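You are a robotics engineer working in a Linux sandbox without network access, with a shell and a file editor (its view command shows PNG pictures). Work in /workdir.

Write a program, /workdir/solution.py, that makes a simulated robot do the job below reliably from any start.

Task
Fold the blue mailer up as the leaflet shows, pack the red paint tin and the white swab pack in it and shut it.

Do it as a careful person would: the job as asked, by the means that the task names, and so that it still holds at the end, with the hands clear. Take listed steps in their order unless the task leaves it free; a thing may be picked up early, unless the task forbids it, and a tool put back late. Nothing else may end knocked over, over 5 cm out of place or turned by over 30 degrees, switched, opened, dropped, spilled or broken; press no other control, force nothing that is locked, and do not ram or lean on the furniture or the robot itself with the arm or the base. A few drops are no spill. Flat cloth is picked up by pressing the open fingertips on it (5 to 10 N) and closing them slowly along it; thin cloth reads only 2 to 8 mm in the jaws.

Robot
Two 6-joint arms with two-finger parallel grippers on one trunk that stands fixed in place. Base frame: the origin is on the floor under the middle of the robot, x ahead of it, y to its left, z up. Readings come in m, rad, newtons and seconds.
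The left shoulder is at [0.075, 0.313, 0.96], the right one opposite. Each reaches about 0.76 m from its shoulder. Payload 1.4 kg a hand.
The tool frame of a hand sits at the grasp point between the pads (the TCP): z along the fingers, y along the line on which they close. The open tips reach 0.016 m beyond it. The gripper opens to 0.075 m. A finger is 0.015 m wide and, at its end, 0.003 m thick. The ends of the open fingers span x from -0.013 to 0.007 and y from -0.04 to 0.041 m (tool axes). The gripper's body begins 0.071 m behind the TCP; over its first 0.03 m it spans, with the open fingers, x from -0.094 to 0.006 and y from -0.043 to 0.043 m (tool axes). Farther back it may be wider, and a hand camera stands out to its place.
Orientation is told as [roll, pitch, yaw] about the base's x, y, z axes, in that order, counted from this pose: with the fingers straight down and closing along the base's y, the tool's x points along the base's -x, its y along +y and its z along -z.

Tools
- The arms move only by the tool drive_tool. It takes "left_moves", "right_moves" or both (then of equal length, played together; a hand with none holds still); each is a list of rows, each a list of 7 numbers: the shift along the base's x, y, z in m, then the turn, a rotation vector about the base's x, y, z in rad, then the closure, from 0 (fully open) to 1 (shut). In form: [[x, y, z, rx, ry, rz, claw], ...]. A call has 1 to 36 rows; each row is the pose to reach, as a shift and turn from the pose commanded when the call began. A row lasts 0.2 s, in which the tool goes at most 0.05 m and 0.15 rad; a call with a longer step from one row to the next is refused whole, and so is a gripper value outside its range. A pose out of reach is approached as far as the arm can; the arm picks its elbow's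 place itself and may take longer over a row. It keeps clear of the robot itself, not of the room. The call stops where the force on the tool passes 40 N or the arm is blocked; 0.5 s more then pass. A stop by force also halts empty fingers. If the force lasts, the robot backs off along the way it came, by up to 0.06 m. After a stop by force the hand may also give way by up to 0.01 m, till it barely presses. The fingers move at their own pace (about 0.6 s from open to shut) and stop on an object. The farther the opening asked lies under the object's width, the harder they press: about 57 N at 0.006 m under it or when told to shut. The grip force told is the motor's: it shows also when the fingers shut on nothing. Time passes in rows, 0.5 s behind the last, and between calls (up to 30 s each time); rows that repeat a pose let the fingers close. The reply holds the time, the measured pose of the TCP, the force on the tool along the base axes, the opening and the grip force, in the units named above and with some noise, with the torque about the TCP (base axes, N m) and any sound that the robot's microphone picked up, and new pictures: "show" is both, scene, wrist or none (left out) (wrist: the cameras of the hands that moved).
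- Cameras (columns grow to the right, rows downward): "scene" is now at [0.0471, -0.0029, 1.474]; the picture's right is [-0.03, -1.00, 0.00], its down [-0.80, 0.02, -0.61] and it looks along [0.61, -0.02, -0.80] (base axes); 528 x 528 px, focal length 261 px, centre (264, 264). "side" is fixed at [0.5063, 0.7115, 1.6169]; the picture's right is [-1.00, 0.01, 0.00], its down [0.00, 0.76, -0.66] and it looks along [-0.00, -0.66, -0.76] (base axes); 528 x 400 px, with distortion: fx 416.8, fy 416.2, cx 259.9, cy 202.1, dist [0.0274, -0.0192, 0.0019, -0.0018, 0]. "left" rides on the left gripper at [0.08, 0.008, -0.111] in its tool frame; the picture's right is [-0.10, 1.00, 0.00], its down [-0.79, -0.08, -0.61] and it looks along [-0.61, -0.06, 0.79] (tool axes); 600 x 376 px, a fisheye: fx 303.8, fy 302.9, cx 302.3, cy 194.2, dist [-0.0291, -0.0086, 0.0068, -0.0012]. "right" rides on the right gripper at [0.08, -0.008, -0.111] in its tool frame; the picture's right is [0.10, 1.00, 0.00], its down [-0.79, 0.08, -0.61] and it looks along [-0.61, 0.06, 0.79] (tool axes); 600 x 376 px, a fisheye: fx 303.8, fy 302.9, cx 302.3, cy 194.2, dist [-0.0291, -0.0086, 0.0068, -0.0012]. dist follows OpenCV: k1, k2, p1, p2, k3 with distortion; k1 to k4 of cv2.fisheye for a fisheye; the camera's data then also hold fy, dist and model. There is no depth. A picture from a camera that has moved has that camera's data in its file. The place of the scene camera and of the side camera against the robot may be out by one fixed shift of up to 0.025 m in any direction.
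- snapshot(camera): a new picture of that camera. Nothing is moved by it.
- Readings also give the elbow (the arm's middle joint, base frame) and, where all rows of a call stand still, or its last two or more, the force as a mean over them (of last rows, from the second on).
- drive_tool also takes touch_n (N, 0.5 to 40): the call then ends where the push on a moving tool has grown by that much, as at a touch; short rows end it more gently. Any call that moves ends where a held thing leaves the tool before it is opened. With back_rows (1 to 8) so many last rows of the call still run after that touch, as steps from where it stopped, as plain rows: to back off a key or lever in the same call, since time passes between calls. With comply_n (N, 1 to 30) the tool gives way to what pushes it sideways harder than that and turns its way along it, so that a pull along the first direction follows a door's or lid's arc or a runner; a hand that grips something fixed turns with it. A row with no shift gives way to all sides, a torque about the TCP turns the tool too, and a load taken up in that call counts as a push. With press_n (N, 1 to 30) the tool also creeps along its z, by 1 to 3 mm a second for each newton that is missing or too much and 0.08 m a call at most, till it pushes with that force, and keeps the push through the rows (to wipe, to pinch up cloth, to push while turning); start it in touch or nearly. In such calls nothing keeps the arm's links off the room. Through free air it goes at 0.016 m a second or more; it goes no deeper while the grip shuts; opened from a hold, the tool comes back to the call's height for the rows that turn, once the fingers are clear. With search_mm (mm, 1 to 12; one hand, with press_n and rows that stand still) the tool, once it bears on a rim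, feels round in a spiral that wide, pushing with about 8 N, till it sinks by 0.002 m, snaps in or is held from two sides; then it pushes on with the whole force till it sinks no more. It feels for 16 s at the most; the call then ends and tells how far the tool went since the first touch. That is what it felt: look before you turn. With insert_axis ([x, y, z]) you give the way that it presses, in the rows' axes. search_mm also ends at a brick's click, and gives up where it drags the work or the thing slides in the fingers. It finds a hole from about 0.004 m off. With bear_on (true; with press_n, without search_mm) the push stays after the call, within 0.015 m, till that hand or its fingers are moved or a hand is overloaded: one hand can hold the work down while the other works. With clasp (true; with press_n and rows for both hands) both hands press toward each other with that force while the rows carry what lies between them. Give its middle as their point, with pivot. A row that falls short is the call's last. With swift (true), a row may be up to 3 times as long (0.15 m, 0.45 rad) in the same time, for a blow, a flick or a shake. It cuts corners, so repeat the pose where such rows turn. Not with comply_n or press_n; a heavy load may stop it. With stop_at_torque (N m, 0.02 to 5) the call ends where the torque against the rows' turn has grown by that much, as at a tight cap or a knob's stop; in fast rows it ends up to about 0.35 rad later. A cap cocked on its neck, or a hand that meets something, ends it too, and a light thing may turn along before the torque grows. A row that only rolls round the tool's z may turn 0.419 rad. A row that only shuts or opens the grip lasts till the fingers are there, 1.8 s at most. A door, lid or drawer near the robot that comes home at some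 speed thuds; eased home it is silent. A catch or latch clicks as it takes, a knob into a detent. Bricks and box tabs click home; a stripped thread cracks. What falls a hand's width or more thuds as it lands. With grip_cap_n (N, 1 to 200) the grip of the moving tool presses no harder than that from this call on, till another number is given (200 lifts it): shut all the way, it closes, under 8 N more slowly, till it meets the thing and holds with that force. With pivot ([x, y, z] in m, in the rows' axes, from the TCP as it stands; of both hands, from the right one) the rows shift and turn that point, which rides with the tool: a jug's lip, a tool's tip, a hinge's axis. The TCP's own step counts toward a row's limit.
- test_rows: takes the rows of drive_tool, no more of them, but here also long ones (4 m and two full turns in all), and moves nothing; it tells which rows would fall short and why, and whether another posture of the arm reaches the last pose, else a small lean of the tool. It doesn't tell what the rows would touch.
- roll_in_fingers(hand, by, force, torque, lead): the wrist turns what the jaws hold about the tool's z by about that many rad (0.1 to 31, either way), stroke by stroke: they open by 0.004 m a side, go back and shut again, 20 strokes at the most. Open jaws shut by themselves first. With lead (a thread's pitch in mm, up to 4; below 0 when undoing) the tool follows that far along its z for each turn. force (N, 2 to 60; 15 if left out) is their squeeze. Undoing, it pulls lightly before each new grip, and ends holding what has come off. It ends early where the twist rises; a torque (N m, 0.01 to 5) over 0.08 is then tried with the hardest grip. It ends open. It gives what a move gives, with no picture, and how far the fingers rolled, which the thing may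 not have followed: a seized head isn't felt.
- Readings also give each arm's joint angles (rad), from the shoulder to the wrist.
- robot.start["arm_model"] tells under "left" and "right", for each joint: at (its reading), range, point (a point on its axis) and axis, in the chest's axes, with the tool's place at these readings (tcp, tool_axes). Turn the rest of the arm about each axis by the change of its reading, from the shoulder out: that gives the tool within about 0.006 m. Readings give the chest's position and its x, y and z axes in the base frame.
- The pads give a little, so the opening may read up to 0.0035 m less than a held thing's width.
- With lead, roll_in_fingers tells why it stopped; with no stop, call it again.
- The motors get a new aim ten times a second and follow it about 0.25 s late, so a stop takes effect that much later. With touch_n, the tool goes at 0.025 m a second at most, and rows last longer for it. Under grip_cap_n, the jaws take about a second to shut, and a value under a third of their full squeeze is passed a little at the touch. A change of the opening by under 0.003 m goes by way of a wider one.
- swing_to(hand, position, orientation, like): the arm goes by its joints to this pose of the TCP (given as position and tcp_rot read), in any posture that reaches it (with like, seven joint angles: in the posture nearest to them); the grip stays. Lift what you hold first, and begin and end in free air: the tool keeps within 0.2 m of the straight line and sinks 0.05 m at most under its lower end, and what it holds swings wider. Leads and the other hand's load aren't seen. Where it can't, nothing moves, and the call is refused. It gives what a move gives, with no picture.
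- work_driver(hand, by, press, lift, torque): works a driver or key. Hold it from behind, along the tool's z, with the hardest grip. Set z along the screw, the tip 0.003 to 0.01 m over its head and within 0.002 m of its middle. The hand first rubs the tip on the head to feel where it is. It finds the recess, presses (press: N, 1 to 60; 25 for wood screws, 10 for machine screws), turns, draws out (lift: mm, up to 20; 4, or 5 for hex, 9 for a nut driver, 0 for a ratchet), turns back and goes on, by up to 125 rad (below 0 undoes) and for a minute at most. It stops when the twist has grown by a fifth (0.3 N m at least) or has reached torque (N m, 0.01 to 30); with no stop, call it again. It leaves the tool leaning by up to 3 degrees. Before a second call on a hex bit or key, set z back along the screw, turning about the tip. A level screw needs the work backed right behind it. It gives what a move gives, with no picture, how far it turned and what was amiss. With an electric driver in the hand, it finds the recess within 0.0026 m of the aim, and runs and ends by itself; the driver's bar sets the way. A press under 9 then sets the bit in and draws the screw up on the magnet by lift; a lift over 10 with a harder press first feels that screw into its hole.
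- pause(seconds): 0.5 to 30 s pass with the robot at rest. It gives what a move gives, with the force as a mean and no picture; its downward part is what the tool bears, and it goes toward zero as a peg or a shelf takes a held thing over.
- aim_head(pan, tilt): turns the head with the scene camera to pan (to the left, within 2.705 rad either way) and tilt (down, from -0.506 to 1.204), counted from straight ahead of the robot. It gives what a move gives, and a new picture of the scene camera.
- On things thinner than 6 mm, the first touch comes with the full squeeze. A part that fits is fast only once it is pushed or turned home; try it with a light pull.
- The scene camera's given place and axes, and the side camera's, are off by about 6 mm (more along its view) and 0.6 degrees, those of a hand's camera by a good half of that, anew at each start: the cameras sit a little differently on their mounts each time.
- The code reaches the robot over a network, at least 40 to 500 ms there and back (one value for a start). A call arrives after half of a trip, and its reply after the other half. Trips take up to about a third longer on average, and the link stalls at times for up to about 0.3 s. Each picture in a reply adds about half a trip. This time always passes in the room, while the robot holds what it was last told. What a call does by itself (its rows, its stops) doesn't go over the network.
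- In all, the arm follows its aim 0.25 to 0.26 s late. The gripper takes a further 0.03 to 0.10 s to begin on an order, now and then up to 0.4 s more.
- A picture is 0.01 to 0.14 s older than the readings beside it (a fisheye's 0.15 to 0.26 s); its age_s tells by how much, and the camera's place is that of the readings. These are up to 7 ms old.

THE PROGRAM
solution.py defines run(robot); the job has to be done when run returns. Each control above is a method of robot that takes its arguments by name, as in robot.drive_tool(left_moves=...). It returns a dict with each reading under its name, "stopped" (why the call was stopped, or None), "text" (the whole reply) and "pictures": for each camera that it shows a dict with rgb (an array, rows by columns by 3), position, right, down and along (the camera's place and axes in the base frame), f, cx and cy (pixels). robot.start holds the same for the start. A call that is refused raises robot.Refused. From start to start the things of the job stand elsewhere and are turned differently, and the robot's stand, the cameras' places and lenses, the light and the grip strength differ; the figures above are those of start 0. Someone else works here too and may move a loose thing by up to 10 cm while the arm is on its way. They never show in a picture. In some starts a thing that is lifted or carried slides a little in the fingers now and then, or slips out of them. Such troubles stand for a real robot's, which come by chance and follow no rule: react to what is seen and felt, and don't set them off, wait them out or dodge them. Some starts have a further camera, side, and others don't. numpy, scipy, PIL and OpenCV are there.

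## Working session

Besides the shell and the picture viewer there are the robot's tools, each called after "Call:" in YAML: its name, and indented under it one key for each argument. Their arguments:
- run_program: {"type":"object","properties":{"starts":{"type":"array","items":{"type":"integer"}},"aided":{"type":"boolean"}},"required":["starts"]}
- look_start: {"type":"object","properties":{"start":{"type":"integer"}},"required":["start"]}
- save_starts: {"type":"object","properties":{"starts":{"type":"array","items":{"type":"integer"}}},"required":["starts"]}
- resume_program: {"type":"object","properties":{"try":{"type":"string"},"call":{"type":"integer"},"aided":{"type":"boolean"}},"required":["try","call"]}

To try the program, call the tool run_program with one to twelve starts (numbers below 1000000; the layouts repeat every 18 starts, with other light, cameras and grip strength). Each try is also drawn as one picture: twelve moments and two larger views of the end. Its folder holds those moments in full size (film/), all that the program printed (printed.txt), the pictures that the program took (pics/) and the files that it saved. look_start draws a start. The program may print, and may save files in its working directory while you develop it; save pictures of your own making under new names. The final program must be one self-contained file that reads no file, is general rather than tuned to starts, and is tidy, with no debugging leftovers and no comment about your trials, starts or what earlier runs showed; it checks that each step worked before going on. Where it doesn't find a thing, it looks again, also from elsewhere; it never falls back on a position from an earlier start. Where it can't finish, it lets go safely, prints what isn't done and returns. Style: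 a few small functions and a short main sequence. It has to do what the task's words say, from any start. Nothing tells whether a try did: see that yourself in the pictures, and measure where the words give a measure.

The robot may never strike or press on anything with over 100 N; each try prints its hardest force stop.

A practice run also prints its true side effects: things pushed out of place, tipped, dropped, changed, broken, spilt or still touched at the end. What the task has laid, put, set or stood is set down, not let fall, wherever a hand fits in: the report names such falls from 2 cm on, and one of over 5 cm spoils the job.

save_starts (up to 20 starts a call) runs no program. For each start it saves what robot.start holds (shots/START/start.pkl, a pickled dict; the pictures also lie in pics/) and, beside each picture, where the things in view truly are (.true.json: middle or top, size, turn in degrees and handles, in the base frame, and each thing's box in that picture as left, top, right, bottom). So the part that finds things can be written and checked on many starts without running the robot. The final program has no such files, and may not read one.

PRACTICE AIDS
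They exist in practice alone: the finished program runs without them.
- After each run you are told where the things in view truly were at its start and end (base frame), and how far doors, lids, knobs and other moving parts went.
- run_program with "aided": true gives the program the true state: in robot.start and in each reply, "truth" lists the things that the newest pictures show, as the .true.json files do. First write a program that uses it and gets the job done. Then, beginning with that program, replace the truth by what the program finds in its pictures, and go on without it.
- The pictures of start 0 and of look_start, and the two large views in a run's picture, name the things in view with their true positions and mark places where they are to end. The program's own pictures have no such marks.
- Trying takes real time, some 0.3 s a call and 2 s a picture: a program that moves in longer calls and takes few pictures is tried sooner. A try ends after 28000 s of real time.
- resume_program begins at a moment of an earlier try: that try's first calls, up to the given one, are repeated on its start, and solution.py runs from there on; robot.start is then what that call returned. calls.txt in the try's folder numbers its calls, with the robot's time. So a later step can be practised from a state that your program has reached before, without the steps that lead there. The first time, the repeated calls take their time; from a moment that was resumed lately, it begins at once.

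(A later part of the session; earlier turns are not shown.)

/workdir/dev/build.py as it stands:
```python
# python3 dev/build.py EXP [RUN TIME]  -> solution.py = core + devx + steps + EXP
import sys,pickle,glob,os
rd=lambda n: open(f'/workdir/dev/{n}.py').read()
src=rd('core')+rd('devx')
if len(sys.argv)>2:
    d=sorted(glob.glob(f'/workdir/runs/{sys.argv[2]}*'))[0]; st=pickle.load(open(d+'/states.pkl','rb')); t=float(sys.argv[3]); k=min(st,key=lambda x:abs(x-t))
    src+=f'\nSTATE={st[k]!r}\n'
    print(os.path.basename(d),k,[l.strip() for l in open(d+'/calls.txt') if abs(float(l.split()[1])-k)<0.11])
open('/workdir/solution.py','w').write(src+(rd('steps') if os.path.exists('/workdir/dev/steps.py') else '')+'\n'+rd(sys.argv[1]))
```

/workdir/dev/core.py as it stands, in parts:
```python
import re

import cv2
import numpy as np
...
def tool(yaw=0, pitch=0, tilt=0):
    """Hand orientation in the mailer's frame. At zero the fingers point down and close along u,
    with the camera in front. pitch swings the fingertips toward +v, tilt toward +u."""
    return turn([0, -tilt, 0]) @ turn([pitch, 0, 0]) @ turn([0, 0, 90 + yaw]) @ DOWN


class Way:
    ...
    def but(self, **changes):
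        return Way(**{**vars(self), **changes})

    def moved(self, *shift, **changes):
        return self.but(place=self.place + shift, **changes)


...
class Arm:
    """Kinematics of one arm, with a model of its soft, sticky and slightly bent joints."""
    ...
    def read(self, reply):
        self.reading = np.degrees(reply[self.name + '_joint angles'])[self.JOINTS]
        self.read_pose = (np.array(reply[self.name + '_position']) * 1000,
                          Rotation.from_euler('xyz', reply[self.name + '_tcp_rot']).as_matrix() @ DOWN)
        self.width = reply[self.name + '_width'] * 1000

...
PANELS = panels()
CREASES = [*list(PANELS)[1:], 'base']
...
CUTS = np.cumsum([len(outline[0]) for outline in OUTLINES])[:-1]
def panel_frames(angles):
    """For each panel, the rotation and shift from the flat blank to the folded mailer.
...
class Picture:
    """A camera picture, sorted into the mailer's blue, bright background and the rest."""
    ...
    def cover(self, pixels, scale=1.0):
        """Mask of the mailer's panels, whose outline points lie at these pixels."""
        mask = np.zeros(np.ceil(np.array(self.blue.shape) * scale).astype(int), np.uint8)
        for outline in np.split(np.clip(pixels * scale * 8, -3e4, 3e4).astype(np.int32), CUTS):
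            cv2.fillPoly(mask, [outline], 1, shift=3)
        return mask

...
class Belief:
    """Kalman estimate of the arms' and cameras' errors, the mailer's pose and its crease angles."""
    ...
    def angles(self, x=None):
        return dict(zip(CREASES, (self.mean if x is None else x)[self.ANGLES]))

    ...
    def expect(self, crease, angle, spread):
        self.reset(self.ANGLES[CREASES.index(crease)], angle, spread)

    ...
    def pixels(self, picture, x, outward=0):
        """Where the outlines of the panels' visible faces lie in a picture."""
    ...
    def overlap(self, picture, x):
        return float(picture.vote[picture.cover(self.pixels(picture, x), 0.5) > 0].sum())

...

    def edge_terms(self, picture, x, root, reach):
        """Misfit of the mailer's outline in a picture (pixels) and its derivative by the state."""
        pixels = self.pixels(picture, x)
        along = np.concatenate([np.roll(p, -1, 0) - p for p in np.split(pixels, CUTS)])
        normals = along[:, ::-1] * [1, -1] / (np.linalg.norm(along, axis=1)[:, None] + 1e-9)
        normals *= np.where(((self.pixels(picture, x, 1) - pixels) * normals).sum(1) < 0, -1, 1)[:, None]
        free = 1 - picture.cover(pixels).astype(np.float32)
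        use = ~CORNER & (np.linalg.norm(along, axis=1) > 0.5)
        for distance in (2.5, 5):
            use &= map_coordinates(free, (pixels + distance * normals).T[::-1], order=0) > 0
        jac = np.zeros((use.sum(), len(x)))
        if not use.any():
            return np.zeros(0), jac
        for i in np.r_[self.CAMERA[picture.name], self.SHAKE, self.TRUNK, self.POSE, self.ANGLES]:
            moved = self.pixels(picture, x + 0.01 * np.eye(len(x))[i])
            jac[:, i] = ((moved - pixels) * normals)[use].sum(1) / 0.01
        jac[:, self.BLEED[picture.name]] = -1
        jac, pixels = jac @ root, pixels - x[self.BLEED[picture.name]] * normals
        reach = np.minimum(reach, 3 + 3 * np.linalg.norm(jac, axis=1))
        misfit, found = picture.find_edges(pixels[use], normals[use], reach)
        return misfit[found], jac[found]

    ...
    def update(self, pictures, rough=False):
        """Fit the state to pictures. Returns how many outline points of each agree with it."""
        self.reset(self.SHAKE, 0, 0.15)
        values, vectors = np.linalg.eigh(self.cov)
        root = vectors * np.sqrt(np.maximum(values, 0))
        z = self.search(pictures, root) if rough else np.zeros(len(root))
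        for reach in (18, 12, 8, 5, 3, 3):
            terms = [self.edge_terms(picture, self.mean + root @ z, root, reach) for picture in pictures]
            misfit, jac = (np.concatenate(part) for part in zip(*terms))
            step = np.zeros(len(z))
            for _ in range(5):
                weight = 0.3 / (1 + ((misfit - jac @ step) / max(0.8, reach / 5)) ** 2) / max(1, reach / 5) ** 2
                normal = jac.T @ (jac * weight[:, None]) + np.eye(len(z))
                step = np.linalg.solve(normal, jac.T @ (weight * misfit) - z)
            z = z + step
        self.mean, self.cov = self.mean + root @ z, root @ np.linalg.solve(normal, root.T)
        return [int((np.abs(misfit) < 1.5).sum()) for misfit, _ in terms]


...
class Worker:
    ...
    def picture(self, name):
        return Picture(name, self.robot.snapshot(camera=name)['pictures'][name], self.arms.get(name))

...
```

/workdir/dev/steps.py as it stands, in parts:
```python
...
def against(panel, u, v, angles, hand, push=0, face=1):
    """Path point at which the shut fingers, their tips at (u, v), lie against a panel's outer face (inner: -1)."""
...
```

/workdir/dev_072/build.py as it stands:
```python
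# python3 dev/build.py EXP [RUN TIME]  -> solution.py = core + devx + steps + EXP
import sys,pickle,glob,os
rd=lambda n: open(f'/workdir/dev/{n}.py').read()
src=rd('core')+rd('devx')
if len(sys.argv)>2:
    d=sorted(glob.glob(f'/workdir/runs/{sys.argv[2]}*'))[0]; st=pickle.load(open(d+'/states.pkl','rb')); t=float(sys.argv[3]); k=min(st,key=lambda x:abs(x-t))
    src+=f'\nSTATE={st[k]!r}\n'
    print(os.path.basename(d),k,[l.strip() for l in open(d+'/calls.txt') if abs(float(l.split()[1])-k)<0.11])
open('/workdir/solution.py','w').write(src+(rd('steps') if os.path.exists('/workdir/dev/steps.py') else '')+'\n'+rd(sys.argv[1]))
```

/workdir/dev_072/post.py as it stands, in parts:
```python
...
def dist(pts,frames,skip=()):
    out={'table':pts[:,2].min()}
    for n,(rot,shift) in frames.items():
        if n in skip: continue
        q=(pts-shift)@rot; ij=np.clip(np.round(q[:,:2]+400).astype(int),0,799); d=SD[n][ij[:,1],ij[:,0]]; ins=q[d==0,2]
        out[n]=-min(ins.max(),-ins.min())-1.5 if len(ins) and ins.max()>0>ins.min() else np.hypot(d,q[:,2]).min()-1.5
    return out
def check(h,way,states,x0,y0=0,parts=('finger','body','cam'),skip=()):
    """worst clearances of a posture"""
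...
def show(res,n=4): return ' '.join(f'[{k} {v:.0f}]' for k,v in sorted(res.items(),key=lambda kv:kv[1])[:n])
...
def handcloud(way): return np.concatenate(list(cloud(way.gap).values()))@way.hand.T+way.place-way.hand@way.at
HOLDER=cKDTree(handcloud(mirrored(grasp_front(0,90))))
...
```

View /workdir/runs/073_start8/film.png

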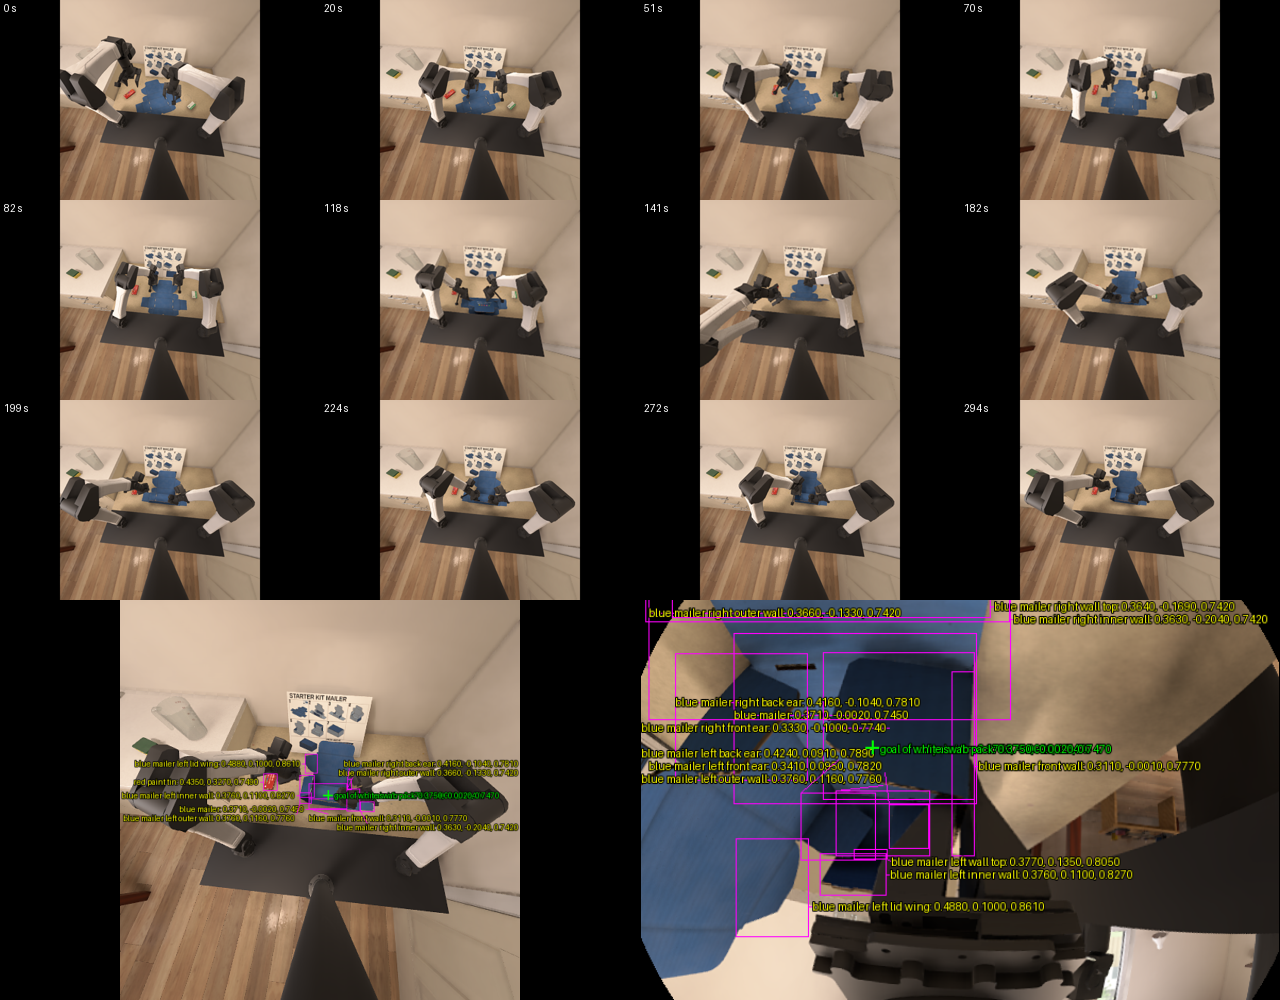

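```bash
cd /workdir; cat > /tmp/q1.py <<'E'
import sys; sys.path.insert(0,'/workdir/dev')
from post import *
def finger(gap,s):
    Z=np.arange(16,-72,-3.); zs=[-80,-55,-37,-12,16]
    return np.array([(x,s*(gap/2+y),z) for z in Z for x in np.linspace(6,np.interp(z,zs,[-94,-94,-55,-30,-9]),4+int((16-z)/4)) for y in (0,np.interp(z,zs,[27,27,17,8,3]))])
m=np.zeros((800,800),np.uint8)
for n in ('right wing','lid','back','tuck'): cv2.fillPoly(m,[np.round(np.array(PANELS[n][3])+400).astype(np.int32)],1)
IN=cv2.distanceTransform(m,cv2.DIST_L2,5)
def mk(outer,top,along,yaw,pitch,tilt,gap):
    hand=tool(yaw,pitch,tilt); w=against('right inner',along,0,{'right outer':outer,'right top':top},hand).but(gap=gap,at=(0,gap/2,16))
    P=finger(gap,-1)@hand.T+w.place-hand@w.at; vs=[]
    for du,dw in ((0,0),(6,0),(-8,0),(0,-6),(0,6)):
        d=IN[np.clip((P[:,2]+dw+57.5+400).astype(int),0,799),(P[:,0]+du+400).astype(int)]
        if d.max()<4: return None
        vs.append(60.5-P[d>0,1].min())
        if du==dw==0: depth=d.max()
    return w.moved(0,vs[0],0),depth,np.ptp(vs)
def f(st,yaw,pitch,tilt,gap):
    r=mk(*st,yaw,pitch,tilt,gap)
    if r is None: return {'none':-30}
    w,depth,var=r; F=panel_frames({'back':90,'front':86,'right outer':st[0],'right top':st[1]})
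    res=check('right',w,[F],350,parts=('body','cam'))
    P=finger(gap,1)@w.hand.T+w.place-w.hand@w.at
    for k,v in dist(P,F,skip=('right inner','right top','right outer','right front ear','right back ear')).items(): res['ff/'+k]=v
    res['depth']=depth-4; res['var']=24-var; res['v']=(40-abs(w.place[1]))
    res['hands']=HOLDER.query(handcloud(w)[::3])[0].min()-32
    return res
for st in ((88,0,205),(91,30,200),(91,60,190),(91,88,183)):
    out=[]
    for g in itertools.product((30,45,60,75,90),(0,12,24,36),(-30,-45,-60,-70),(55,72)):
        r=f(st,*g); out.append((min(r.values()),g,r))
    print(st)
    for s,g,r in sorted(out,key=lambda t:-t[0])[:7]: print('  ',round(s),g,show(r), mk(*st,*g)[0].place if s>-30 else '')
E
time python3 /tmp/q1.py
```

```text
(88, 0, 205)
   24 (90, 0, -45, 55) [var 24] [body/tuck 25] [body/right wing 28] [depth 32] [109.8   5.5 108.2]
   24 (90, 0, -45, 72) [var 24] [body/tuck 25] [body/right wing 28] [v 28] [109.8 -11.5 108.2]
   24 (90, 0, -60, 55) [var 24] [depth 30] [body/right wing 31] [v 34] [108.    5.5 108.2]
   24 (90, 0, -60, 72) [var 24] [v 28] [depth 30] [body/right wing 31] [108.  -11.5 108.2]
   22 (90, 12, -45, 72) [var 22] [depth 25] [body/tuck 38] [v 39] [110.2  -1.2 108.1]
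   22 (90, 12, -45, 55) [var 22] [v 23] [depth 27] [body/tuck 34] [110.2  16.7 108.1]
   22 (90, 12, -60, 55) [var 22] [depth 23] [v 25] [body/right wing 42] [108.5  15.4 108.2]
(91, 30, 200)
   21 (90, 12, -70, 72) [body/right wing 21] [var 22] [depth 36] [v 37] [80.8  3.2 99.9]
   20 (75, 12, -70, 72) [depth 20] [var 20] [body/right wing 23] [sing 36] [ 80.8  -1.2 100. ]
   19 (90, 24, -60, 72) [var 19] [v 22] [body/right wing 27] [depth 34] [80.4 17.9 99.7]
   19 (75, 12, -70, 55) [body/right wing 19] [var 20] [v 23] [depth 26] [ 80.8  16.6 100. ]
   18 (90, 12, -70, 55) [body/right wing 18] [v 20] [var 22] [ff/lid 37] [80.8 20.4 99.9]
   18 (90, 24, -70, 72) [var 18] [v 25] [depth 27] [body/right wing 33] [ 81.3  15.5 100.2]
   17 (75, 24, -45, 72) [var 17] [v 23] [body/tuck 24] [body/right wing 27] [ 81.4  16.7 100.3]
(91, 60, 190)
   19 (90, 24, -70, 72) [var 19] [v 20] [body/right wing 22] [depth 24] [76.6 20.3 85.3]
   17 (75, 24, -60, 72) [var 17] [depth 17] [body/right wing 18] [v 27] [76.2 12.9 84.7]
   15 (90, 24, -60, 72) [body/right wing 15] [v 17] [var 18] [depth 33] [76.2 22.8 84.7]
   14 (75, 12, -70, 72) [body/right wing 14] [depth 17] [var 20] [cam/table 21] [76.2 -2.6 84.6]
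   13 (60, 24, -45, 72) [body/right wing 13] [var 14] [depth 15] [v 24] [75.8 15.6 83.9]
   12 (75, 24, -70, 55) [v 12] [depth 16] [var 18] [body/right wing 19] [76.5 27.9 85.1]
   12 (90, 12, -70, 72) [body/right wing 12] [var 21] [cam/table 31] [depth 31] [76.4  5.  84.9]
(91, 88, 183)
   18 (90, 24, -70, 72) [depth 18] [v 18] [cam/table 19] [var 19] [77.3 21.6 74.7]
   14 (75, 24, -60, 72) [depth 14] [body/right wing 16] [var 17] [v 28] [77.3 11.9 74. ]
   11 (90, 24, -60, 72) [body/right wing 11] [v 16] [var 19] [depth 29] [77.3 24.  74.4]
   11 (75, 12, -70, 72) [cam/table 11] [depth 11] [body/right wing 12] [var 20] [77.3 -5.1 74.7]
   10 (75, 24, -70, 55) [depth 10] [cam/table 11] [v 14] [var 17] [77.3 25.9 74.6]
   9 (90, 12, -70, 72) [body/right wing 9] [cam/table 21] [var 21] [depth 26] [77.3  5.7 74.5]
   9 (60, 24, -45, 72) [body/right wing 9] [depth 12] [var 15] [v 27] [77.3 12.6 73.4]
real	0m7.052s
user	0m6.924s
sys	0m0.113s
```

```bash
cd /workdir; cat > /tmp/q2.py <<'E'
import sys; sys.path.insert(0,'/workdir/dev')
from post import *
def finger(gap,s):
    Z=np.arange(16,-72,-3.); zs=[-80,-55,-37,-12,16]
    return np.array([(x,s*(gap/2+y),z) for z in Z for x in np.linspace(6,np.interp(z,zs,[-94,-94,-55,-30,-9]),4+int((16-z)/4)) for y in (0,np.interp(z,zs,[27,27,17,8,3]))])
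m=np.zeros((800,800),np.uint8)
for n in ('right wing','lid','back','tuck'): cv2.fillPoly(m,[np.round(np.array(PANELS[n][3])+400).astype(np.int32)],1)
IN=cv2.distanceTransform(m,cv2.DIST_L2,5)-cv2.distanceTransform(1-m,cv2.DIST_L2,5)
FI={s:finger(75,s) for s in (-1,1)}
def mk(outer,along,v,yaw,pitch,tilt,gap=75):
    hand=tool(yaw,pitch,tilt); return against('right inner' if along>172 else 'right outer',along,v,{'right outer':outer},hand).but(gap=gap,at=(0,gap/2,16))
def hook(w,slope):
    rot,shift=panel_frames({'back':slope})['back']
    Q=(FI[-1]@w.hand.T+w.place-w.hand@w.at-shift)@rot
    d=IN[np.clip((Q[:,1]+400).astype(int),0,799),(Q[:,0]+400).astype(int)]
    front=Q[:,2]>-2.5
    return d[~front].max() if (~front).any() else -30, -d[front].max() if front.any() else 30
def f(slope,outer,along,yaw,pitch,tilt,v=44):
    w=mk(outer,along,v,yaw,pitch,tilt); F=panel_frames({'back':slope,'front':86,'right outer':outer})
    res=check('right',w,[F],350,parts=('body','cam'))
    for s in (1,-1):
        P=FI[s]@w.hand.T+w.place-w.hand@w.at
        for k,x in dist(P,F,skip=('right inner','right top','right outer','right front ear','right back ear')).items():
            if s==1 or k=='table': res['ff/'+k]=min(x,res.get('ff/'+k,99))
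    res['depth'],res['edge']=hook(w,slope)
    return res
if __name__=='__main__':
  for slope in (50,57,64):
    out=[]
    for g in itertools.product((75,88),(135,150,178,200),(60,75,90,105),(-24,-12,0,12),(-45,-60,-72)):
        r=f(slope,*g); out.append((min(r.values()),g,r))
    print(slope)
    for s,g,r in sorted(out,key=lambda t:-t[0])[:8]: print('  ',round(s),g,show(r,5), mk(g[0],g[1],44,*g[2:]).place)
E
time python3 /tmp/q2.py
```

```text
50
   4 (75, 150, 60, -12, -60) [cam/table 4] [ff/table 5] [depth 5] [body/right wing 7] [edge 30] [119.5  44.   49.6]
   4 (75, 178, 60, -24, -45) [body/right wing 4] [joint3 12] [depth 19] [ff/table 26] [edge 30] [131.4  44.   75.4]
   1 (75, 150, 60, -12, -45) [body/right wing 1] [ff/table 8] [depth 16] [body/right inner 24] [edge 30] [121.9  44.   48.9]
   0 (75, 178, 60, -24, -60) [joint3 0] [body/right wing 7] [depth 17] [ff/table 25] [cam/table 27] [127.   44.   76.5]
   0 (88, 150, 60, -12, -60) [body/right wing 0] [cam/table 8] [ff/table 8] [depth 17] [edge 30] [106.6  44.   53.2]
   -2 (88, 178, 60, 0, -60) [edge -2] [depth -1] [body/right wing 36] [sing 37] [cam/table 38] [107.2  44.   81.2]
   -3 (88, 178, 60, 0, -72) [depth -3] [edge 3] [cam/table 5] [sing 13] [joint4 33] [105.5  44.   81.3]
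   -3 (75, 150, 75, 0, -60) [depth -3] [edge 4] [cam/table 11] [ff/table 27] [body/right wing 32] [119.4  44.   49.6]
57
   14 (88, 200, 60, -12, -72) [sing 14] [depth 19] [body/right wing 23] [cam/table 26] [edge 30] [106.6  44.  103.3]
   11 (88, 178, 60, -12, -60) [body/right wing 11] [depth 15] [edge 30] [sing 36] [cam/table 36] [107.5  44.   81.2]
   8 (88, 178, 60, -12, -45) [body/right wing 8] [depth 19] [edge 28] [body/lid 32] [body/tuck 35] [109.4  44.   81.2]
   6 (88, 200, 60, -24, -45) [body/right wing 6] [joint3 7] [body/tuck 18] [body/lid 23] [edge 30] [110.4  44.  103.1]
   5 (75, 150, 75, -12, -60) [body/right wing 5] [cam/table 6] [depth 15] [ff/table 19] [edge 30] [119.3  44.   49.6]
   5 (75, 200, 60, -24, -45) [joint3 5] [depth 9] [body/right wing 18] [edge 30] [body/lid 42] [136.6  44.   96.7]
   4 (88, 150, 60, 0, -45) [edge 4] [body/right wing 6] [depth 11] [ff/table 22] [body/right inner 32] [108.1  44.   53.2]
   4 (75, 150, 60, -12, -60) [cam/table 4] [ff/table 5] [depth 5] [body/right wing 6] [edge 30] [119.5  44.   49.6]
64
   20 (88, 200, 75, -12, -60) [body/right wing 20] [depth 33] [edge 34] [sing 35] [body/tuck 46] [108.2  44.  103.2]
   18 (88, 200, 60, -12, -45) [depth 18] [body/right wing 19] [edge 30] [body/tuck 33] [body/lid 40] [110.1  44.  103.1]
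   18 (88, 200, 60, -12, -60) [depth 18] [body/right wing 21] [edge 30] [sing 36] [ff/right wing 50] [108.3  44.  103.2]
   15 (88, 200, 75, -12, -45) [edge 15] [body/right wing 20] [body/tuck 22] [depth 33] [body/lid 40] [109.9  44.  103.1]
   14 (88, 200, 60, -12, -72) [sing 14] [depth 19] [body/right wing 24] [cam/table 26] [edge 30] [106.6  44.  103.3]
   14 (88, 200, 75, -12, -72) [sing 14] [body/right wing 24] [cam/table 29] [edge 30] [depth 34] [106.8  44.  103.3]
   11 (75, 200, 75, -12, -72) [depth 11] [sing 16] [cam/table 24] [joint3 26] [edge 30] [130.9  44.   98.3]
   10 (88, 178, 75, 0, -72) [cam/table 10] [depth 12] [sing 13] [edge 18] [body/right wing 32] [105.5  44.   81.3]
real	0m13.228s
user	0m13.173s
sys	0m0.104s
```

```bash
cd /workdir; cat > /tmp/q3.py <<'E'
import sys; sys.path.insert(0,'/workdir/dev'); sys.path.insert(0,'/tmp')
from q2 import *
def mk2(outer,top,along,v,yaw,pitch,tilt,gap):
    return against('right inner',along,v,{'right outer':outer,'right top':top},tool(yaw,pitch,tilt)).but(gap=gap,at=(0,gap/2,16))
def hook2(w,slope):
    rot,shift=panel_frames({'back':slope})['back']
    Q=(finger(w.gap,-1)@w.hand.T+w.place-w.hand@w.at-shift)@rot
    d=IN[np.clip((Q[:,1]+400).astype(int),0,799),(Q[:,0]+400).astype(int)]; front=Q[:,2]>-1.5
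    return d[~front].max() if (~front).any() else -30, -d[front].max() if front.any() else 30
def trace(rows,rest,n=3,xs=(350,395)):
    rows=np.array(rows,float); slope=rest
    for t in np.arange(0,len(rows)-1+1e-6,1/n):
        g=[np.interp(t,range(len(rows)),c) for c in rows.T]; g[7]=round(g[7]); w=mk2(*g); s0=slope
        while hook2(w,slope)[1]<0 and slope<110: slope+=1
        while slope>rest and hook2(w,slope-1)[1]>=0 and not (g[1]>80 and slope<=83): slope-=1
        depth,edge=hook2(w,slope); F=panel_frames({'back':slope,'front':86,'right outer':g[0],'right top':g[1],'right back ear':90,'right front ear':90})
        res=check('right',w,[F],xs[0],parts=('body','cam'))
        for k,x in check('right',w,[],xs[1],y0=-80,parts=()).items(): res[k]=min(x,res.get(k,99))
        for s in (1,-1):
            P=finger(w.gap,s)@w.hand.T+w.place-w.hand@w.at
            for k,x in dist(P,F,skip=('right inner','right top')+(('right wing','lid','back') if s<0 else ())).items(): res['fr'[s<0]+'f/'+k]=x
        res['hands']=HOLDER.query(handcloud(w)[::3])[0].min()-32
        print('%.1f'%t,np.round(g).astype(int),np.round(w.place),'slope',slope,'depth %.0f edge %.0f'%(depth,edge),show(res,3))
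if __name__=='__main__':
  trace([(38,0,200,40,50,-5,-45,75),(60,0,195,42,55,-10,-50,75),(84,0,190,42,62,-12,-58,75),(84,0,200,15,72,0,-58,75),(88,0,208,2,80,16,-58,72),
       (91,30,203,8,78,22,-58,72),(91,60,192,9,75,24,-60,72),(91,90,185,9,75,24,-60,72),(91,92,186,14,50,28,-50,66),(91,95,188,10,25,28,-35,66),(91,100,192,0,0,22,-15,66)],58,2)
E
time python3 /tmp/q3.py
```

```text
0.0 [ 38   0 200  40  50  -5 -45  75] [198.  40.  39.] slope 58 depth -82 edge 30 [rf/table -3] [ff/table 36] [joint3 36]
0.5 [ 49   0 198  41  52  -8 -48  75] [181.  41.  61.] slope 58 depth -61 edge 137 [rf/table 17] [joint3 22] [ff/right outer 37]
1.0 [ 60   0 195  42  55 -10 -50  75] [161.  42.  77.] slope 58 depth -38 edge 107 [joint3 11] [rf/table 32] [ff/right outer 34]
1.5 [ 72   0 192  42  58 -11 -54  75] [137.  42.  88.] slope 58 depth -14 edge 75 [joint3 6] [ff/right outer 29] [body/right wing 36]
2.0 [ 84   0 190  42  62 -12 -58  75] [115.  42.  92.] slope 58 depth 12 edge 30 [joint3 4] [body/right wing 21] [ff/right outer 24]
2.5 [ 84   0 195  28  67  -6 -58  75] [115.  28.  97.] slope 66 depth 9 edge 16 [ff/right outer 29] [body/right wing 29] [ff/right back ear 33]
3.0 [ 84   0 200  15  72   0 -58  75] [116.  15. 102.] slope 75 depth 8 edge 12 [ff/right outer 33] [rf/right outer 36] [body/right wing 37]
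3.5 [ 86   0 204   8  76   8 -58  74] [113.   8. 107.] slope 81 depth 10 edge 1 [ff/right outer 36] [sing 40] [rf/right outer 43]
4.0 [ 88   0 208   2  80  16 -58  72] [109.   2. 111.] slope 88 depth 13 edge 2 [ff/right outer 40] [sing 43] [ff/right front ear 50]
4.5 [ 90  15 206   5  79  19 -58  72] [ 93.   5. 109.] slope 90 depth 24 edge 5 [ff/right outer 36] [body/right wing 39] [rf/right outer 45]
5.0 [ 91  30 203   8  78  22 -58  72] [ 79.   8. 102.] slope 92 depth 31 edge 3 [body/right wing 26] [ff/right outer 33] [rf/right outer 36]
5.5 [ 91  45 198   8  76  23 -59  72] [75.  8. 94.] slope 93 depth 28 edge 4 [body/right wing 20] [rf/right outer 26] [ff/right outer 27]
6.0 [ 91  60 192   9  75  24 -60  72] [74.  9. 86.] slope 93 depth 23 edge 3 [body/right wing 16] [rf/right outer 20] [ff/right outer 20]
6.5 [ 91  75 188   9  75  24 -60  72] [74.  9. 79.] slope 93 depth 22 edge 3 [body/right wing 14] [ff/right outer 15] [rf/right outer 16]
7.0 [ 91  90 185   9  75  24 -60  72] [75.  9. 73.] slope 92 depth 19 edge 1 [ff/right outer 10] [body/right wing 13] [rf/right outer 16]
7.5 [ 91  91 186  12  62  26 -55  69] [74. 11. 73.] slope 92 depth 12 edge 2 [body/right wing 11] [ff/right outer 12] [rf/right outer 17]
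8.0 [ 91  92 186  14  50  28 -50  66] [74. 14. 73.] slope 91 depth 5 edge 2 [body/right wing 11] [ff/right outer 13] [rf/right outer 19]
8.5 [ 91  94 187  12  38  28 -42  66] [73. 12. 72.] slope 83 depth -20 edge 2 [ff/right outer 16] [body/right wing 20] [ff/right back ear 22]
9.0 [ 91  95 188  10  25  28 -35  66] [72. 10. 71.] slope 83 depth -31 edge 7 [ff/right outer 19] [body/right wing 20] [ff/right back ear 24]
9.5 [ 91  98 190   5  12  25 -25  66] [70.  5. 68.] slope 83 depth -30 edge 9 [body/right wing 19] [ff/right wing 20] [ff/lid 22]
10.0 [ 91 100 192   0   0  22 -15  66] [68.  0. 66.] slope 83 depth -30 edge 8 [ff/right wing 17] [ff/lid 18] [ff/tuck 21]
real	0m1.630s
user	0m1.632s
sys	0m0.104s
```

```bash
cd /workdir; cat > dev/offl.py <<'E'
# offline replay of looks: from offl import *
import pickle,glob,time,sys,numpy as np,os
exec(open('/workdir/dev/core.py').read())
np.set_printoptions(precision=1,suppress=True,linewidth=200)
def load(f):
    d=pickle.load(open(f,'rb')); B=Belief(); n=len(d['before'][0]); B.mean[:n],B.cov[:n,:n]=d['before']; P=[]
    for name,data,ad in d['pics']:
        a=None
        if ad: a=Arm.__new__(Arm); a.__dict__.update(ad)
        P.append(Picture(name,data,a))
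    return B,P,d
def short(k): return ''.join(x[0] for x in k.split()) if ' ' in k else k
def overlay(B,P,fn='/workdir/pics/a.png'):
    ims=[]
    for p in P:
        im=p.data['rgb'].copy(); px=B.pixels(p,B.mean); s=1
        if p.name=='scene': im=cv2.resize(im[130:350,124:404],(480,376),interpolation=cv2.INTER_CUBIC); px=(px-[124,130])*[480/280,376/220]
        for o in np.split(px,CUTS): cv2.polylines(im,[np.clip(o*8,-3e4,3e4).astype(np.int32)],True,(255,255,0),1,cv2.LINE_AA,3)
        ims.append(im if p.name=='scene' else im[::-1,::-1])
    im=np.concatenate(ims,1)
    if fn: cv2.imwrite(fn,im[...,::-1])
    return im
E
cat > /tmp/t.py <<'E'
import sys; sys.path.insert(0,'/workdir/dev')
from offl import *
import cProfile,pstats
f='/workdir/runs/073_start8/look0130.8_8.pkl'
t=time.process_time(); w=time.time(); B,P,d=load(f); print('load',time.process_time()-t,time.time()-w)
t=time.process_time(); w=time.time()
for p in P: print(B.update([p],True), time.process_time()-t,time.time()-w)
t=time.time()
for i in range(200): B.pixels(P[0],B.mean)
print((time.time()-t)/200)
overlay(B,P)
E
python3 /tmp/t.py; ls runs/*/look*.pkl | wc -l; python3 dev/build.py main; time python3 dev/dry.py 8 q; python3 -c "import numpy; numpy.show_config()" | grep -i -A3 '"blas"'; env | grep -i thread
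```

```text
load 0.07549544199999991 0.08639717102050781
[139] 1.503364135 1.0799815654754639
[138] 2.969020176 2.1167593002319336
[182] 3.8631498690000003 2.7512056827545166
0.0007909452915191651
121
time 505
    "blas": {
      "name": "scipy-openblas",
      "found": true,
      "version": "0.3.30",
real	0m9.433s
user	0m9.549s
sys	0m0.072s
numpy/__config__.py:155: UserWarning: Install `pyyaml` for better output
  warnings.warn("Install `pyyaml` for better output", stacklevel=1)
```

View /workdir/pics/a.png

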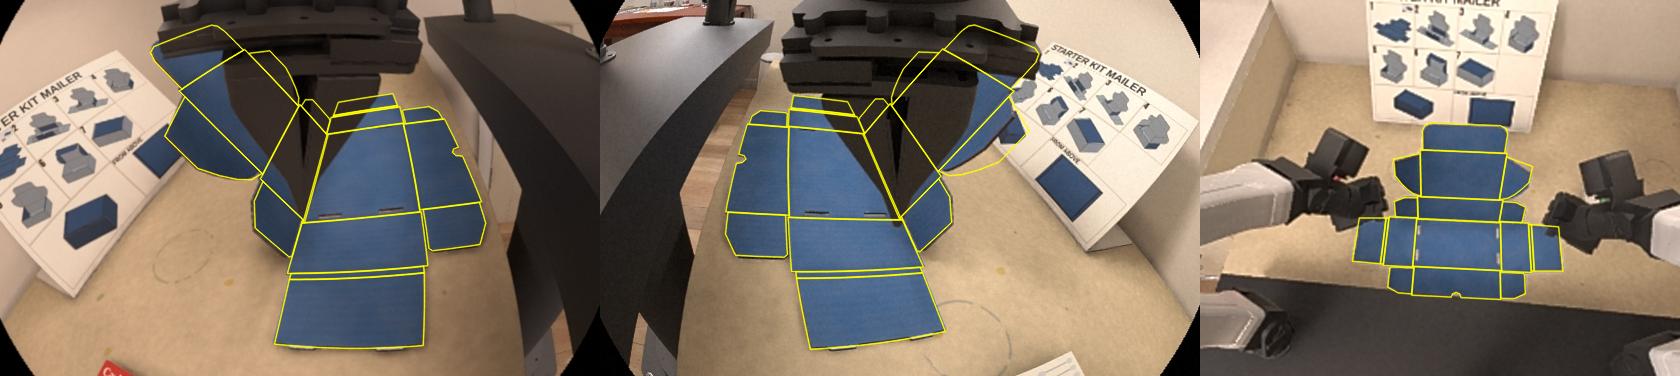

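```bash
cd /workdir; cp -r dev dev_073; python3 - <<'E'
s=open('dev/core.py').read()
s=s.replace('''    def edge_terms(self, picture, x, root, reach):''','''    def sweep(self, pictures):
        """Rough fit of the mailer's pose and of its loose creases, one after the other."""
        spread, start = np.sqrt(np.diag(self.cov)), self.mean.copy()
        loose = [i for i in np.r_[self.POSE[[0, 1, 3]], self.ANGLES] if spread[i] > 1.5]
        sizes = [np.sqrt(np.sum(picture.vote > 0) + 500) for picture in pictures]

        def score(x):
            doubt = 0.1 * np.sum(((x - start)[loose] / spread[loose]) ** 2)
            return sum(self.overlap(picture, x) / size for picture, size in zip(pictures, sizes)) - doubt

        best = score(self.mean)
        for width, count in ((3, 12), (2, 8), (0.8, 4), (0.4, 4), (0.2, 2), (0.1, 2)):
            for i in sorted(loose, key=lambda i: -spread[i] * (1 + (i in self.POSE))):
                if width * spread[i] > 1.2:
                    tries = self.mean + np.outer(np.linspace(-width, width, count) * spread[i], np.arange(len(start)) == i)
                    scores = [score(x) for x in tries]
                    if max(scores) > best:
                        best, self.mean = max(scores), tries[np.argmax(scores)]

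    def agreement(self, picture):
        """Share of the mailer's expected shape in a picture that is blue and not background."""
        votes = picture.vote[picture.cover(self.pixels(picture, self.mean), 0.5) > 0]
        return (np.sum(votes > 0) + 1) / (np.sum(votes != 0) + 1)

    def edge_terms(self, picture, x, root, reach):''')
s=s.replace('''self.POSE, self.ANGLES]:
            moved''','''self.POSE, self.ANGLES]:
            if self.cov[i, i] < 0.01:
                continue
            moved''')
s=s.replace("for reach in (18, 12, 8, 5, 3, 3):","for reach in (18, 12, 8, 5, 3, 3)[0 if rough else 1:]:")
s=s.replace("import re\n\nimport cv2","import re\n\nimport cv2")
open('dev/core.py','w').write(s)
E
cat > /tmp/t.py <<'E'
import sys; sys.path.insert(0,'/workdir/dev')
from offl import *
rng=np.random.default_rng(1)
for f in sorted(glob.glob('/workdir/runs/0[5-7]*/look*.pkl')):
    d=pickle.load(open(f,'rb'))
    if len(d['before'][0])!=len(Belief().mean) or max(d['T'].values() or [0])<5 or 'start14' in f and float(f.split('look')[1][:6])>150: continue
    B,P,d=load(f); A=B.angles(); sd=np.sqrt(np.diag(B.cov))[B.ANGLES]
    for k,s in zip(CREASES,sd):
        if k in ('back','right wing') or s>3.5: B.expect(k,A[k],15)
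    t=time.time(); B.sweep(P); S=B.angles(); sup=[B.update([p])[0] for p in P]; A=B.angles(); T=d['T']; sd2=dict(zip(CREASES,np.sqrt(np.diag(B.cov))[B.ANGLES]))
    print(f[14:17],f.split('look')[1][:6],''.join(p.name[0] for p in P),sup,np.array([100*B.agreement(p) for p in P]).round(),'%.1fs'%(time.time()-t),' '.join(f"{short(k)}={A[k]:.0f}~{sd2[k]:.0f}/{T[k]:.0f}"+('!!' if abs(A[k]-T[k])>5 else '') for k in CREASES if k in T and (abs(A[k]-T[k])>2.5)))
E
OMP_NUM_THREADS=1 python3 /tmp/t.py
```

```text
052 0275.2 ls [97, 258] [92. 86.] 0.9s rw=38~15/26!!
052 0288.3 rs [186, 229] [97. 91.] 0.9s 
052 0332.7 rs [91, 229] [97. 91.] 1.1s front=90~0/87 rbe=74~6/70
052 0392.9 rs [98, 117] [88. 81.] 1.1s front=90~0/85 rfe=37~3/71!! rbe=45~9/75!! rw=37~15/67!! ro=90~1/10!! rt=82~1/74!! ri=97~1/0!!
053 0125.9 ls [261, 204] [93. 84.] 1.0s lbe=-7~1/-0!! rbe=-5~2/-0
053 0142.0 rs [103, 246] [97. 91.] 0.6s lbe=-8~1/-4
053 0174.2 rs [127, 229] [96. 90.] 0.6s lbe=-8~1/-4 rfe=83~14/89!!
053 0188.8 ls [115, 245] [98. 90.] 0.7s 
053 0220.5 ls [130, 246] [97. 90.] 1.2s lfe=84~14/89!! rfe=84~14/89
054 0305.7 ls [79, 256] [89. 89.] 1.1s lo=96~1/51!! lt=82~3/19!! li=97~3/1!! rfe=85~14/89 rw=36~15/26!!
054 0319.7 rs [109, 238] [98. 89.] 0.9s lfe=93~15/89 lbe=93~3/88 lo=95~1/80!! lt=82~3/65!! li=97~3/37!!
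054 0386.4 rs [81, 200] [96. 91.] 1.5s lfe=92~14/89 lbe=92~3/88 lo=95~1/51!! lt=82~3/38!! li=97~3/23!! ro=93~1/51!! rt=82~3/12!! ri=97~3/1!!
055 0224.4 ls [145, 244] [98. 90.] 1.1s lfe=81~13/89!! rfe=84~14/89
056 0224.4 ls [145, 244] [98. 90.] 1.0s lfe=81~13/89!! rfe=84~14/89
057 0224.4 ls [145, 244] [98. 90.] 1.0s lfe=81~13/89!! rfe=84~14/89
057 0315.8 ls [68, 257] [97. 86.] 1.2s lfe=78~4/90!! lbe=92~3/90 rfe=85~15/88
057 0328.6 rs [92, 262] [97. 92.] 0.8s lfe=78~15/90!! lbe=92~3/90 li=97~3/100 rfe=91~13/74!!
058 0315.8 ls [66, 257] [96. 87.] 0.8s lfe=77~4/90!! lbe=92~3/90 li=97~3/100 rfe=85~15/88
058 0328.2 rs [124, 248] [97. 90.] 1.0s lfe=77~2/90!! lbe=92~3/90 li=97~3/100 rfe=81~13/88!!
058 0398.1 rs [59, 153] [99. 91.] 1.3s lfe=77~2/90!! lbe=92~3/90 lt=82~3/80 li=97~3/100 rfe=76~13/89!! rbe=92~2/89 rw=18~4/13!! ro=85~3/51!! rt=82~3/49!! ri=97~3/56!!
059 0376.7 rs [66, 224] [98. 89.] 1.3s lfe=77~2/90!! li=97~3/100 rfe=79~4/90!!
060 0379.0 rs [92, 248] [97. 90.] 1.2s lfe=77~2/90!! lt=82~3/80 li=97~3/100 rfe=77~2/90!!
060 0397.8 rs [120, 214] [99. 90.] 1.0s lfe=77~2/90!! lt=82~3/80 li=97~3/100 rfe=78~1/90!!
060 0410.4 ls [73, 278] [95. 91.] 1.0s lfe=77~1/90!! lt=82~3/80 rfe=78~1/90!!
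060 0431.4 ls [77, 234] [98. 89.] 1.3s lid=1~1/4 lw=87~2/1!! lt=82~3/79 rfe=79~1/90!! rw=91~3/88
060 0456.3 lrs [75, 89, 221] [97. 95. 91.] 2.1s front=88~0/85 lfe=78~1/90!! lw=86~2/1!! lt=83~3/79 rfe=78~1/90!! rw=109~15/88!!
061 0435.2 ls [83, 214] [98. 91.] 1.0s lt=82~3/79 rfe=79~1/90!! rw=99~12/89!!
061 0460.5 ls [66, 296] [97. 88.] 1.0s back=91~6/84!! lw=97~2/93 lt=82~3/79 li=97~3/100 rfe=79~1/90!! rw=96~5/89!!
062 0386.0 lrs [67, 92, 330] [97. 97. 90.] 1.7s lid=2~1/-1 lfe=77~1/90!! lbe=92~3/90 lt=82~3/80 li=97~3/100 rfe=78~2/90!! rw=15~3/13
062 0454.9 lrs [110, 80, 338] [91. 84. 80.] 2.0s lid=1~1/-2 lfe=77~1/90!! lt=82~3/80 li=97~3/100 rfe=78~1/90!!
062 0464.1 rs [108, 241] [88. 81.] 0.9s lid=1~1/-1 lfe=77~1/90!! lt=82~3/80 li=97~3/100 rfe=78~1/90!! rw=9~4/13
062 0489.1 rs [130, 227] [86. 81.] 0.8s lfe=77~1/90!! lt=82~3/80 li=97~3/100 rfe=78~1/90!! rw=86~3/19!!
062 0501.8 ls [70, 268] [93. 79.] 0.9s lfe=77~1/90!! lt=82~3/80 li=97~3/100 rfe=78~1/90!! rw=89~3/19!!
062 0526.4 ls [73, 220] [83. 78.] 0.9s front=88~0/85 lt=82~3/79 li=97~3/100 rfe=78~1/90!!
062 0551.2 ls [79, 255] [94. 73.] 1.1s front=88~0/84 back=90~6/86 lfe=78~1/90!! lt=82~3/78 li=97~3/101 rfe=78~1/90!! rw=95~7/19!!
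063 0489.1 rs [90, 198] [85. 82.] 1.3s back=94~6/86!! lid=-8~9/1!! lfe=77~1/90!! lt=82~3/80 li=97~3/100 rfe=78~1/90!!
063 0501.6 ls [70, 269] [94. 79.] 1.3s lfe=77~1/90!! lt=82~3/80 rfe=78~1/90!!
063 0526.1 ls [82, 235] [82. 79.] 1.3s lid=2~8/-1 lt=82~3/79 li=97~3/100 rfe=78~1/90!!
063 0566.4 lrs [130, 132, 346] [91. 92. 70.] 2.4s lid=0~9/10!! lfe=77~1/90!! lt=82~3/78 li=97~3/101 rfe=78~1/90!!
063 0612.8 lrs [158, 146, 260] [87. 85. 59.] 2.2s back=104~1/91!! lid=90~0/13!! tuck=95~1/55!! lfe=78~1/90!! lt=82~3/78 li=97~3/101 rfe=78~1/90!! rw=96~15/92
064 0566.0 lrs [60, 53, 244] [92. 92. 57.] 2.4s front=87~0/84 back=100~8/84!! lid=18~12/46!! tuck=54~13/7!! lfe=77~1/90!! lt=82~3/79 li=97~3/100 rfe=78~1/90!!
064 0585.8 lrs [89, 59, 267] [98. 97. 73.] 2.3s front=87~0/84 lfe=77~1/90!! lt=82~3/79 rfe=78~1/90!!
064 0618.0 lrs [0, 2, 6] [ 0. 45. 14.] 1.6s front=87~0/84 back=104~4/85!! lid=97~15/71!! tuck=90~3/-48!! lfe=77~1/90!! lt=82~3/79 li=97~3/100 rfe=78~1/90!!
065 0556.2 ls [68, 360] [94. 74.] 1.1s lid=-10~10/2!! lfe=77~1/90!! lt=82~3/79 li=97~3/100 rfe=78~1/90!!
065 0579.5 lrs [17, 33, 86] [47. 90. 66.] 1.9s front=88~0/84 back=122~2/85!! lid=46~2/4!! tuck=45~2/64!! lt=85~3/79!! rfe=78~1/90!! rw=74~2/94!!
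065 0611.5 lrs [12, 6, 12] [33. 91. 17.] 1.6s front=87~0/84 back=79~3/89!! lid=116~14/15!! tuck=90~3/66!! lt=82~3/78 li=97~3/101 rfe=78~1/90!! rw=46~15/94!! base=-0~0/3
066 0565.1 ls [57, 324] [96. 69.] 1.1s lid=-1~9/12!! lfe=78~1/90!! lt=82~3/78 li=97~3/101 rfe=78~1/90!!
066 0585.9 lrs [114, 44, 265] [83. 91. 69.] 1.7s front=87~0/84 back=87~1/91 lid=38~1/34 tuck=45~5/54!! lt=82~3/78 li=97~3/101 rfe=78~1/90!! rw=83~3/94!!
066 0618.2 lrs [7, 3, 23] [14. 96. 23.] 2.2s front=87~0/84 back=69~9/91!! lid=42~11/23!! tuck=90~3/61!! lt=82~3/78 li=97~3/101 rfe=78~1/90!! rw=85~15/94!! base=-0~0/10!!
067 0565.1 ls [66, 322] [96. 70.] 1.1s lid=3~10/13!! lfe=78~1/90!! lt=82~3/78 li=97~3/101 rfe=78~1/90!!
067 0594.8 lrs [118, 52, 265] [83. 91. 70.] 1.7s front=87~0/84 back=87~1/91 lid=39~1/35 tuck=47~2/54!! lt=82~3/78 li=97~3/101 rfe=78~1/90!! rw=84~3/94!!
067 0624.5 lrs [86, 198, 209] [89. 96. 65.] 2.5s lid=81~1/19!! tuck=91~1/54!! lfe=77~1/90!! lt=83~3/78 li=97~3/101 rfe=78~1/90!!
068 0565.4 ls [65, 331] [96. 69.] 1.5s lid=0~9/12!! tuck=59~9/57 lfe=77~1/90!! lt=82~3/78 li=97~3/101 rfe=78~1/90!!
069 0565.1 ls [61, 322] [96. 70.] 1.1s lid=4~10/12!! lfe=77~1/90!! lt=82~3/78 li=97~3/101 rfe=78~1/90!!
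069 0597.4 lrs [66, 67, 270] [99. 95. 72.] 1.6s front=87~0/84 lid=47~1/44 lfe=78~1/90!! lt=83~3/78 li=97~3/101 rfe=78~1/90!!
069 0628.0 lrs [75, 145, 118] [85. 92. 74.] 1.7s front=87~0/84 back=102~1/91!! lid=76~1/20!! lfe=78~1/90!! lt=84~3/78!! li=97~3/101 rw=74~2/94!!
070 0572.0 ls [72, 304] [93. 57.] 1.1s front=87~0/84 lid=34~1/40!! tuck=52~13/9!! lfe=77~1/90!! lt=82~3/78 li=97~3/101 rfe=78~1/90!!
070 0590.5 lrs [116, 70, 288] [97. 94. 58.] 1.9s front=87~0/84 tuck=5~3/8 lfe=77~1/90!! lt=82~3/78 li=97~3/101 rw=98~14/94
070 0626.2 lrs [108, 116, 286] [96. 98. 70.] 1.7s front=87~0/84 lid=66~1/55!! tuck=96~2/6!! lfe=77~1/90!! lt=82~3/78 li=97~3/101 rfe=78~1/90!! rw=91~14/94
071 0564.6 ls [64, 322] [96. 70.] 1.1s lid=3~10/13!! lfe=77~1/90!! lt=82~3/78 li=97~3/101 rfe=78~1/90!!
071 0606.8 lrs [83, 71, 268] [96. 91. 79.] 1.6s front=87~0/83 lid=67~1/53!! tuck=97~3/38!! lfe=78~1/90!! lt=83~3/78 li=97~3/101 rfe=78~1/90!! rw=98~14/94
072 0564.4 ls [59, 320] [96. 70.] 1.1s lid=4~10/12!! lfe=78~1/90!! lt=82~3/78 li=97~3/101 rfe=78~1/90!!
072 0615.6 lrs [142, 200, 287] [97. 93. 81.] 1.9s front=87~0/84 lid=83~1/91!! tuck=91~1/88 lfe=78~1/90!! lt=83~3/78 li=97~3/101 rfe=78~1/90!!
073 0126.4 rs [70, 235] [99. 94.] 0.5s rw=61~1/63
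073 0083.8 rs [101, 230] [99. 91.] 0.5s rw=6~2/10
073 0130.8 lrs [140, 140, 191] [98. 98. 93.] 0.9s 
073 0144.5 ls [174, 206] [94. 86.] 0.8s 
073 0158.1 rs [130, 238] [98. 91.] 0.5s 
073 0186.0 rs [163, 241] [98. 89.] 0.7s 
073 0199.0 ls [151, 240] [98. 91.] 0.7s rfe=89~15/82!! rbe=86~4/83
073 0227.4 ls [138, 250] [97. 90.] 0.8s lfe=83~13/79 rfe=86~14/82
```

```bash
cd /workdir; cat > /tmp/t2.py <<'E'
import sys; sys.path.insert(0,'/workdir/dev')
from offl import *
ims=[]
for f in sys.argv[1:]:
    r,t=f.split(':'); f=glob.glob(f'/workdir/runs/{r}*/look*{t}*.pkl')[0]
    B,P,d=load(f); A=B.angles(); sd=np.sqrt(np.diag(B.cov))[B.ANGLES]
    for k,s in zip(CREASES,sd):
        if s>3.5: B.expect(k,A[k],15)
    B.sweep(P); sup=[B.update([p])[0] for p in P]; im=overlay(B,P,None); ims.append(np.pad(im,((0,0),(0,1680-im.shape[1]),(0,0))))
cv2.imwrite('/workdir/pics/a.png',np.concatenate(ims)[...,::-1])
E
python3 /tmp/t2.py 072:564.4 072:615.6 063:526.1
```

```text
(no output)
```

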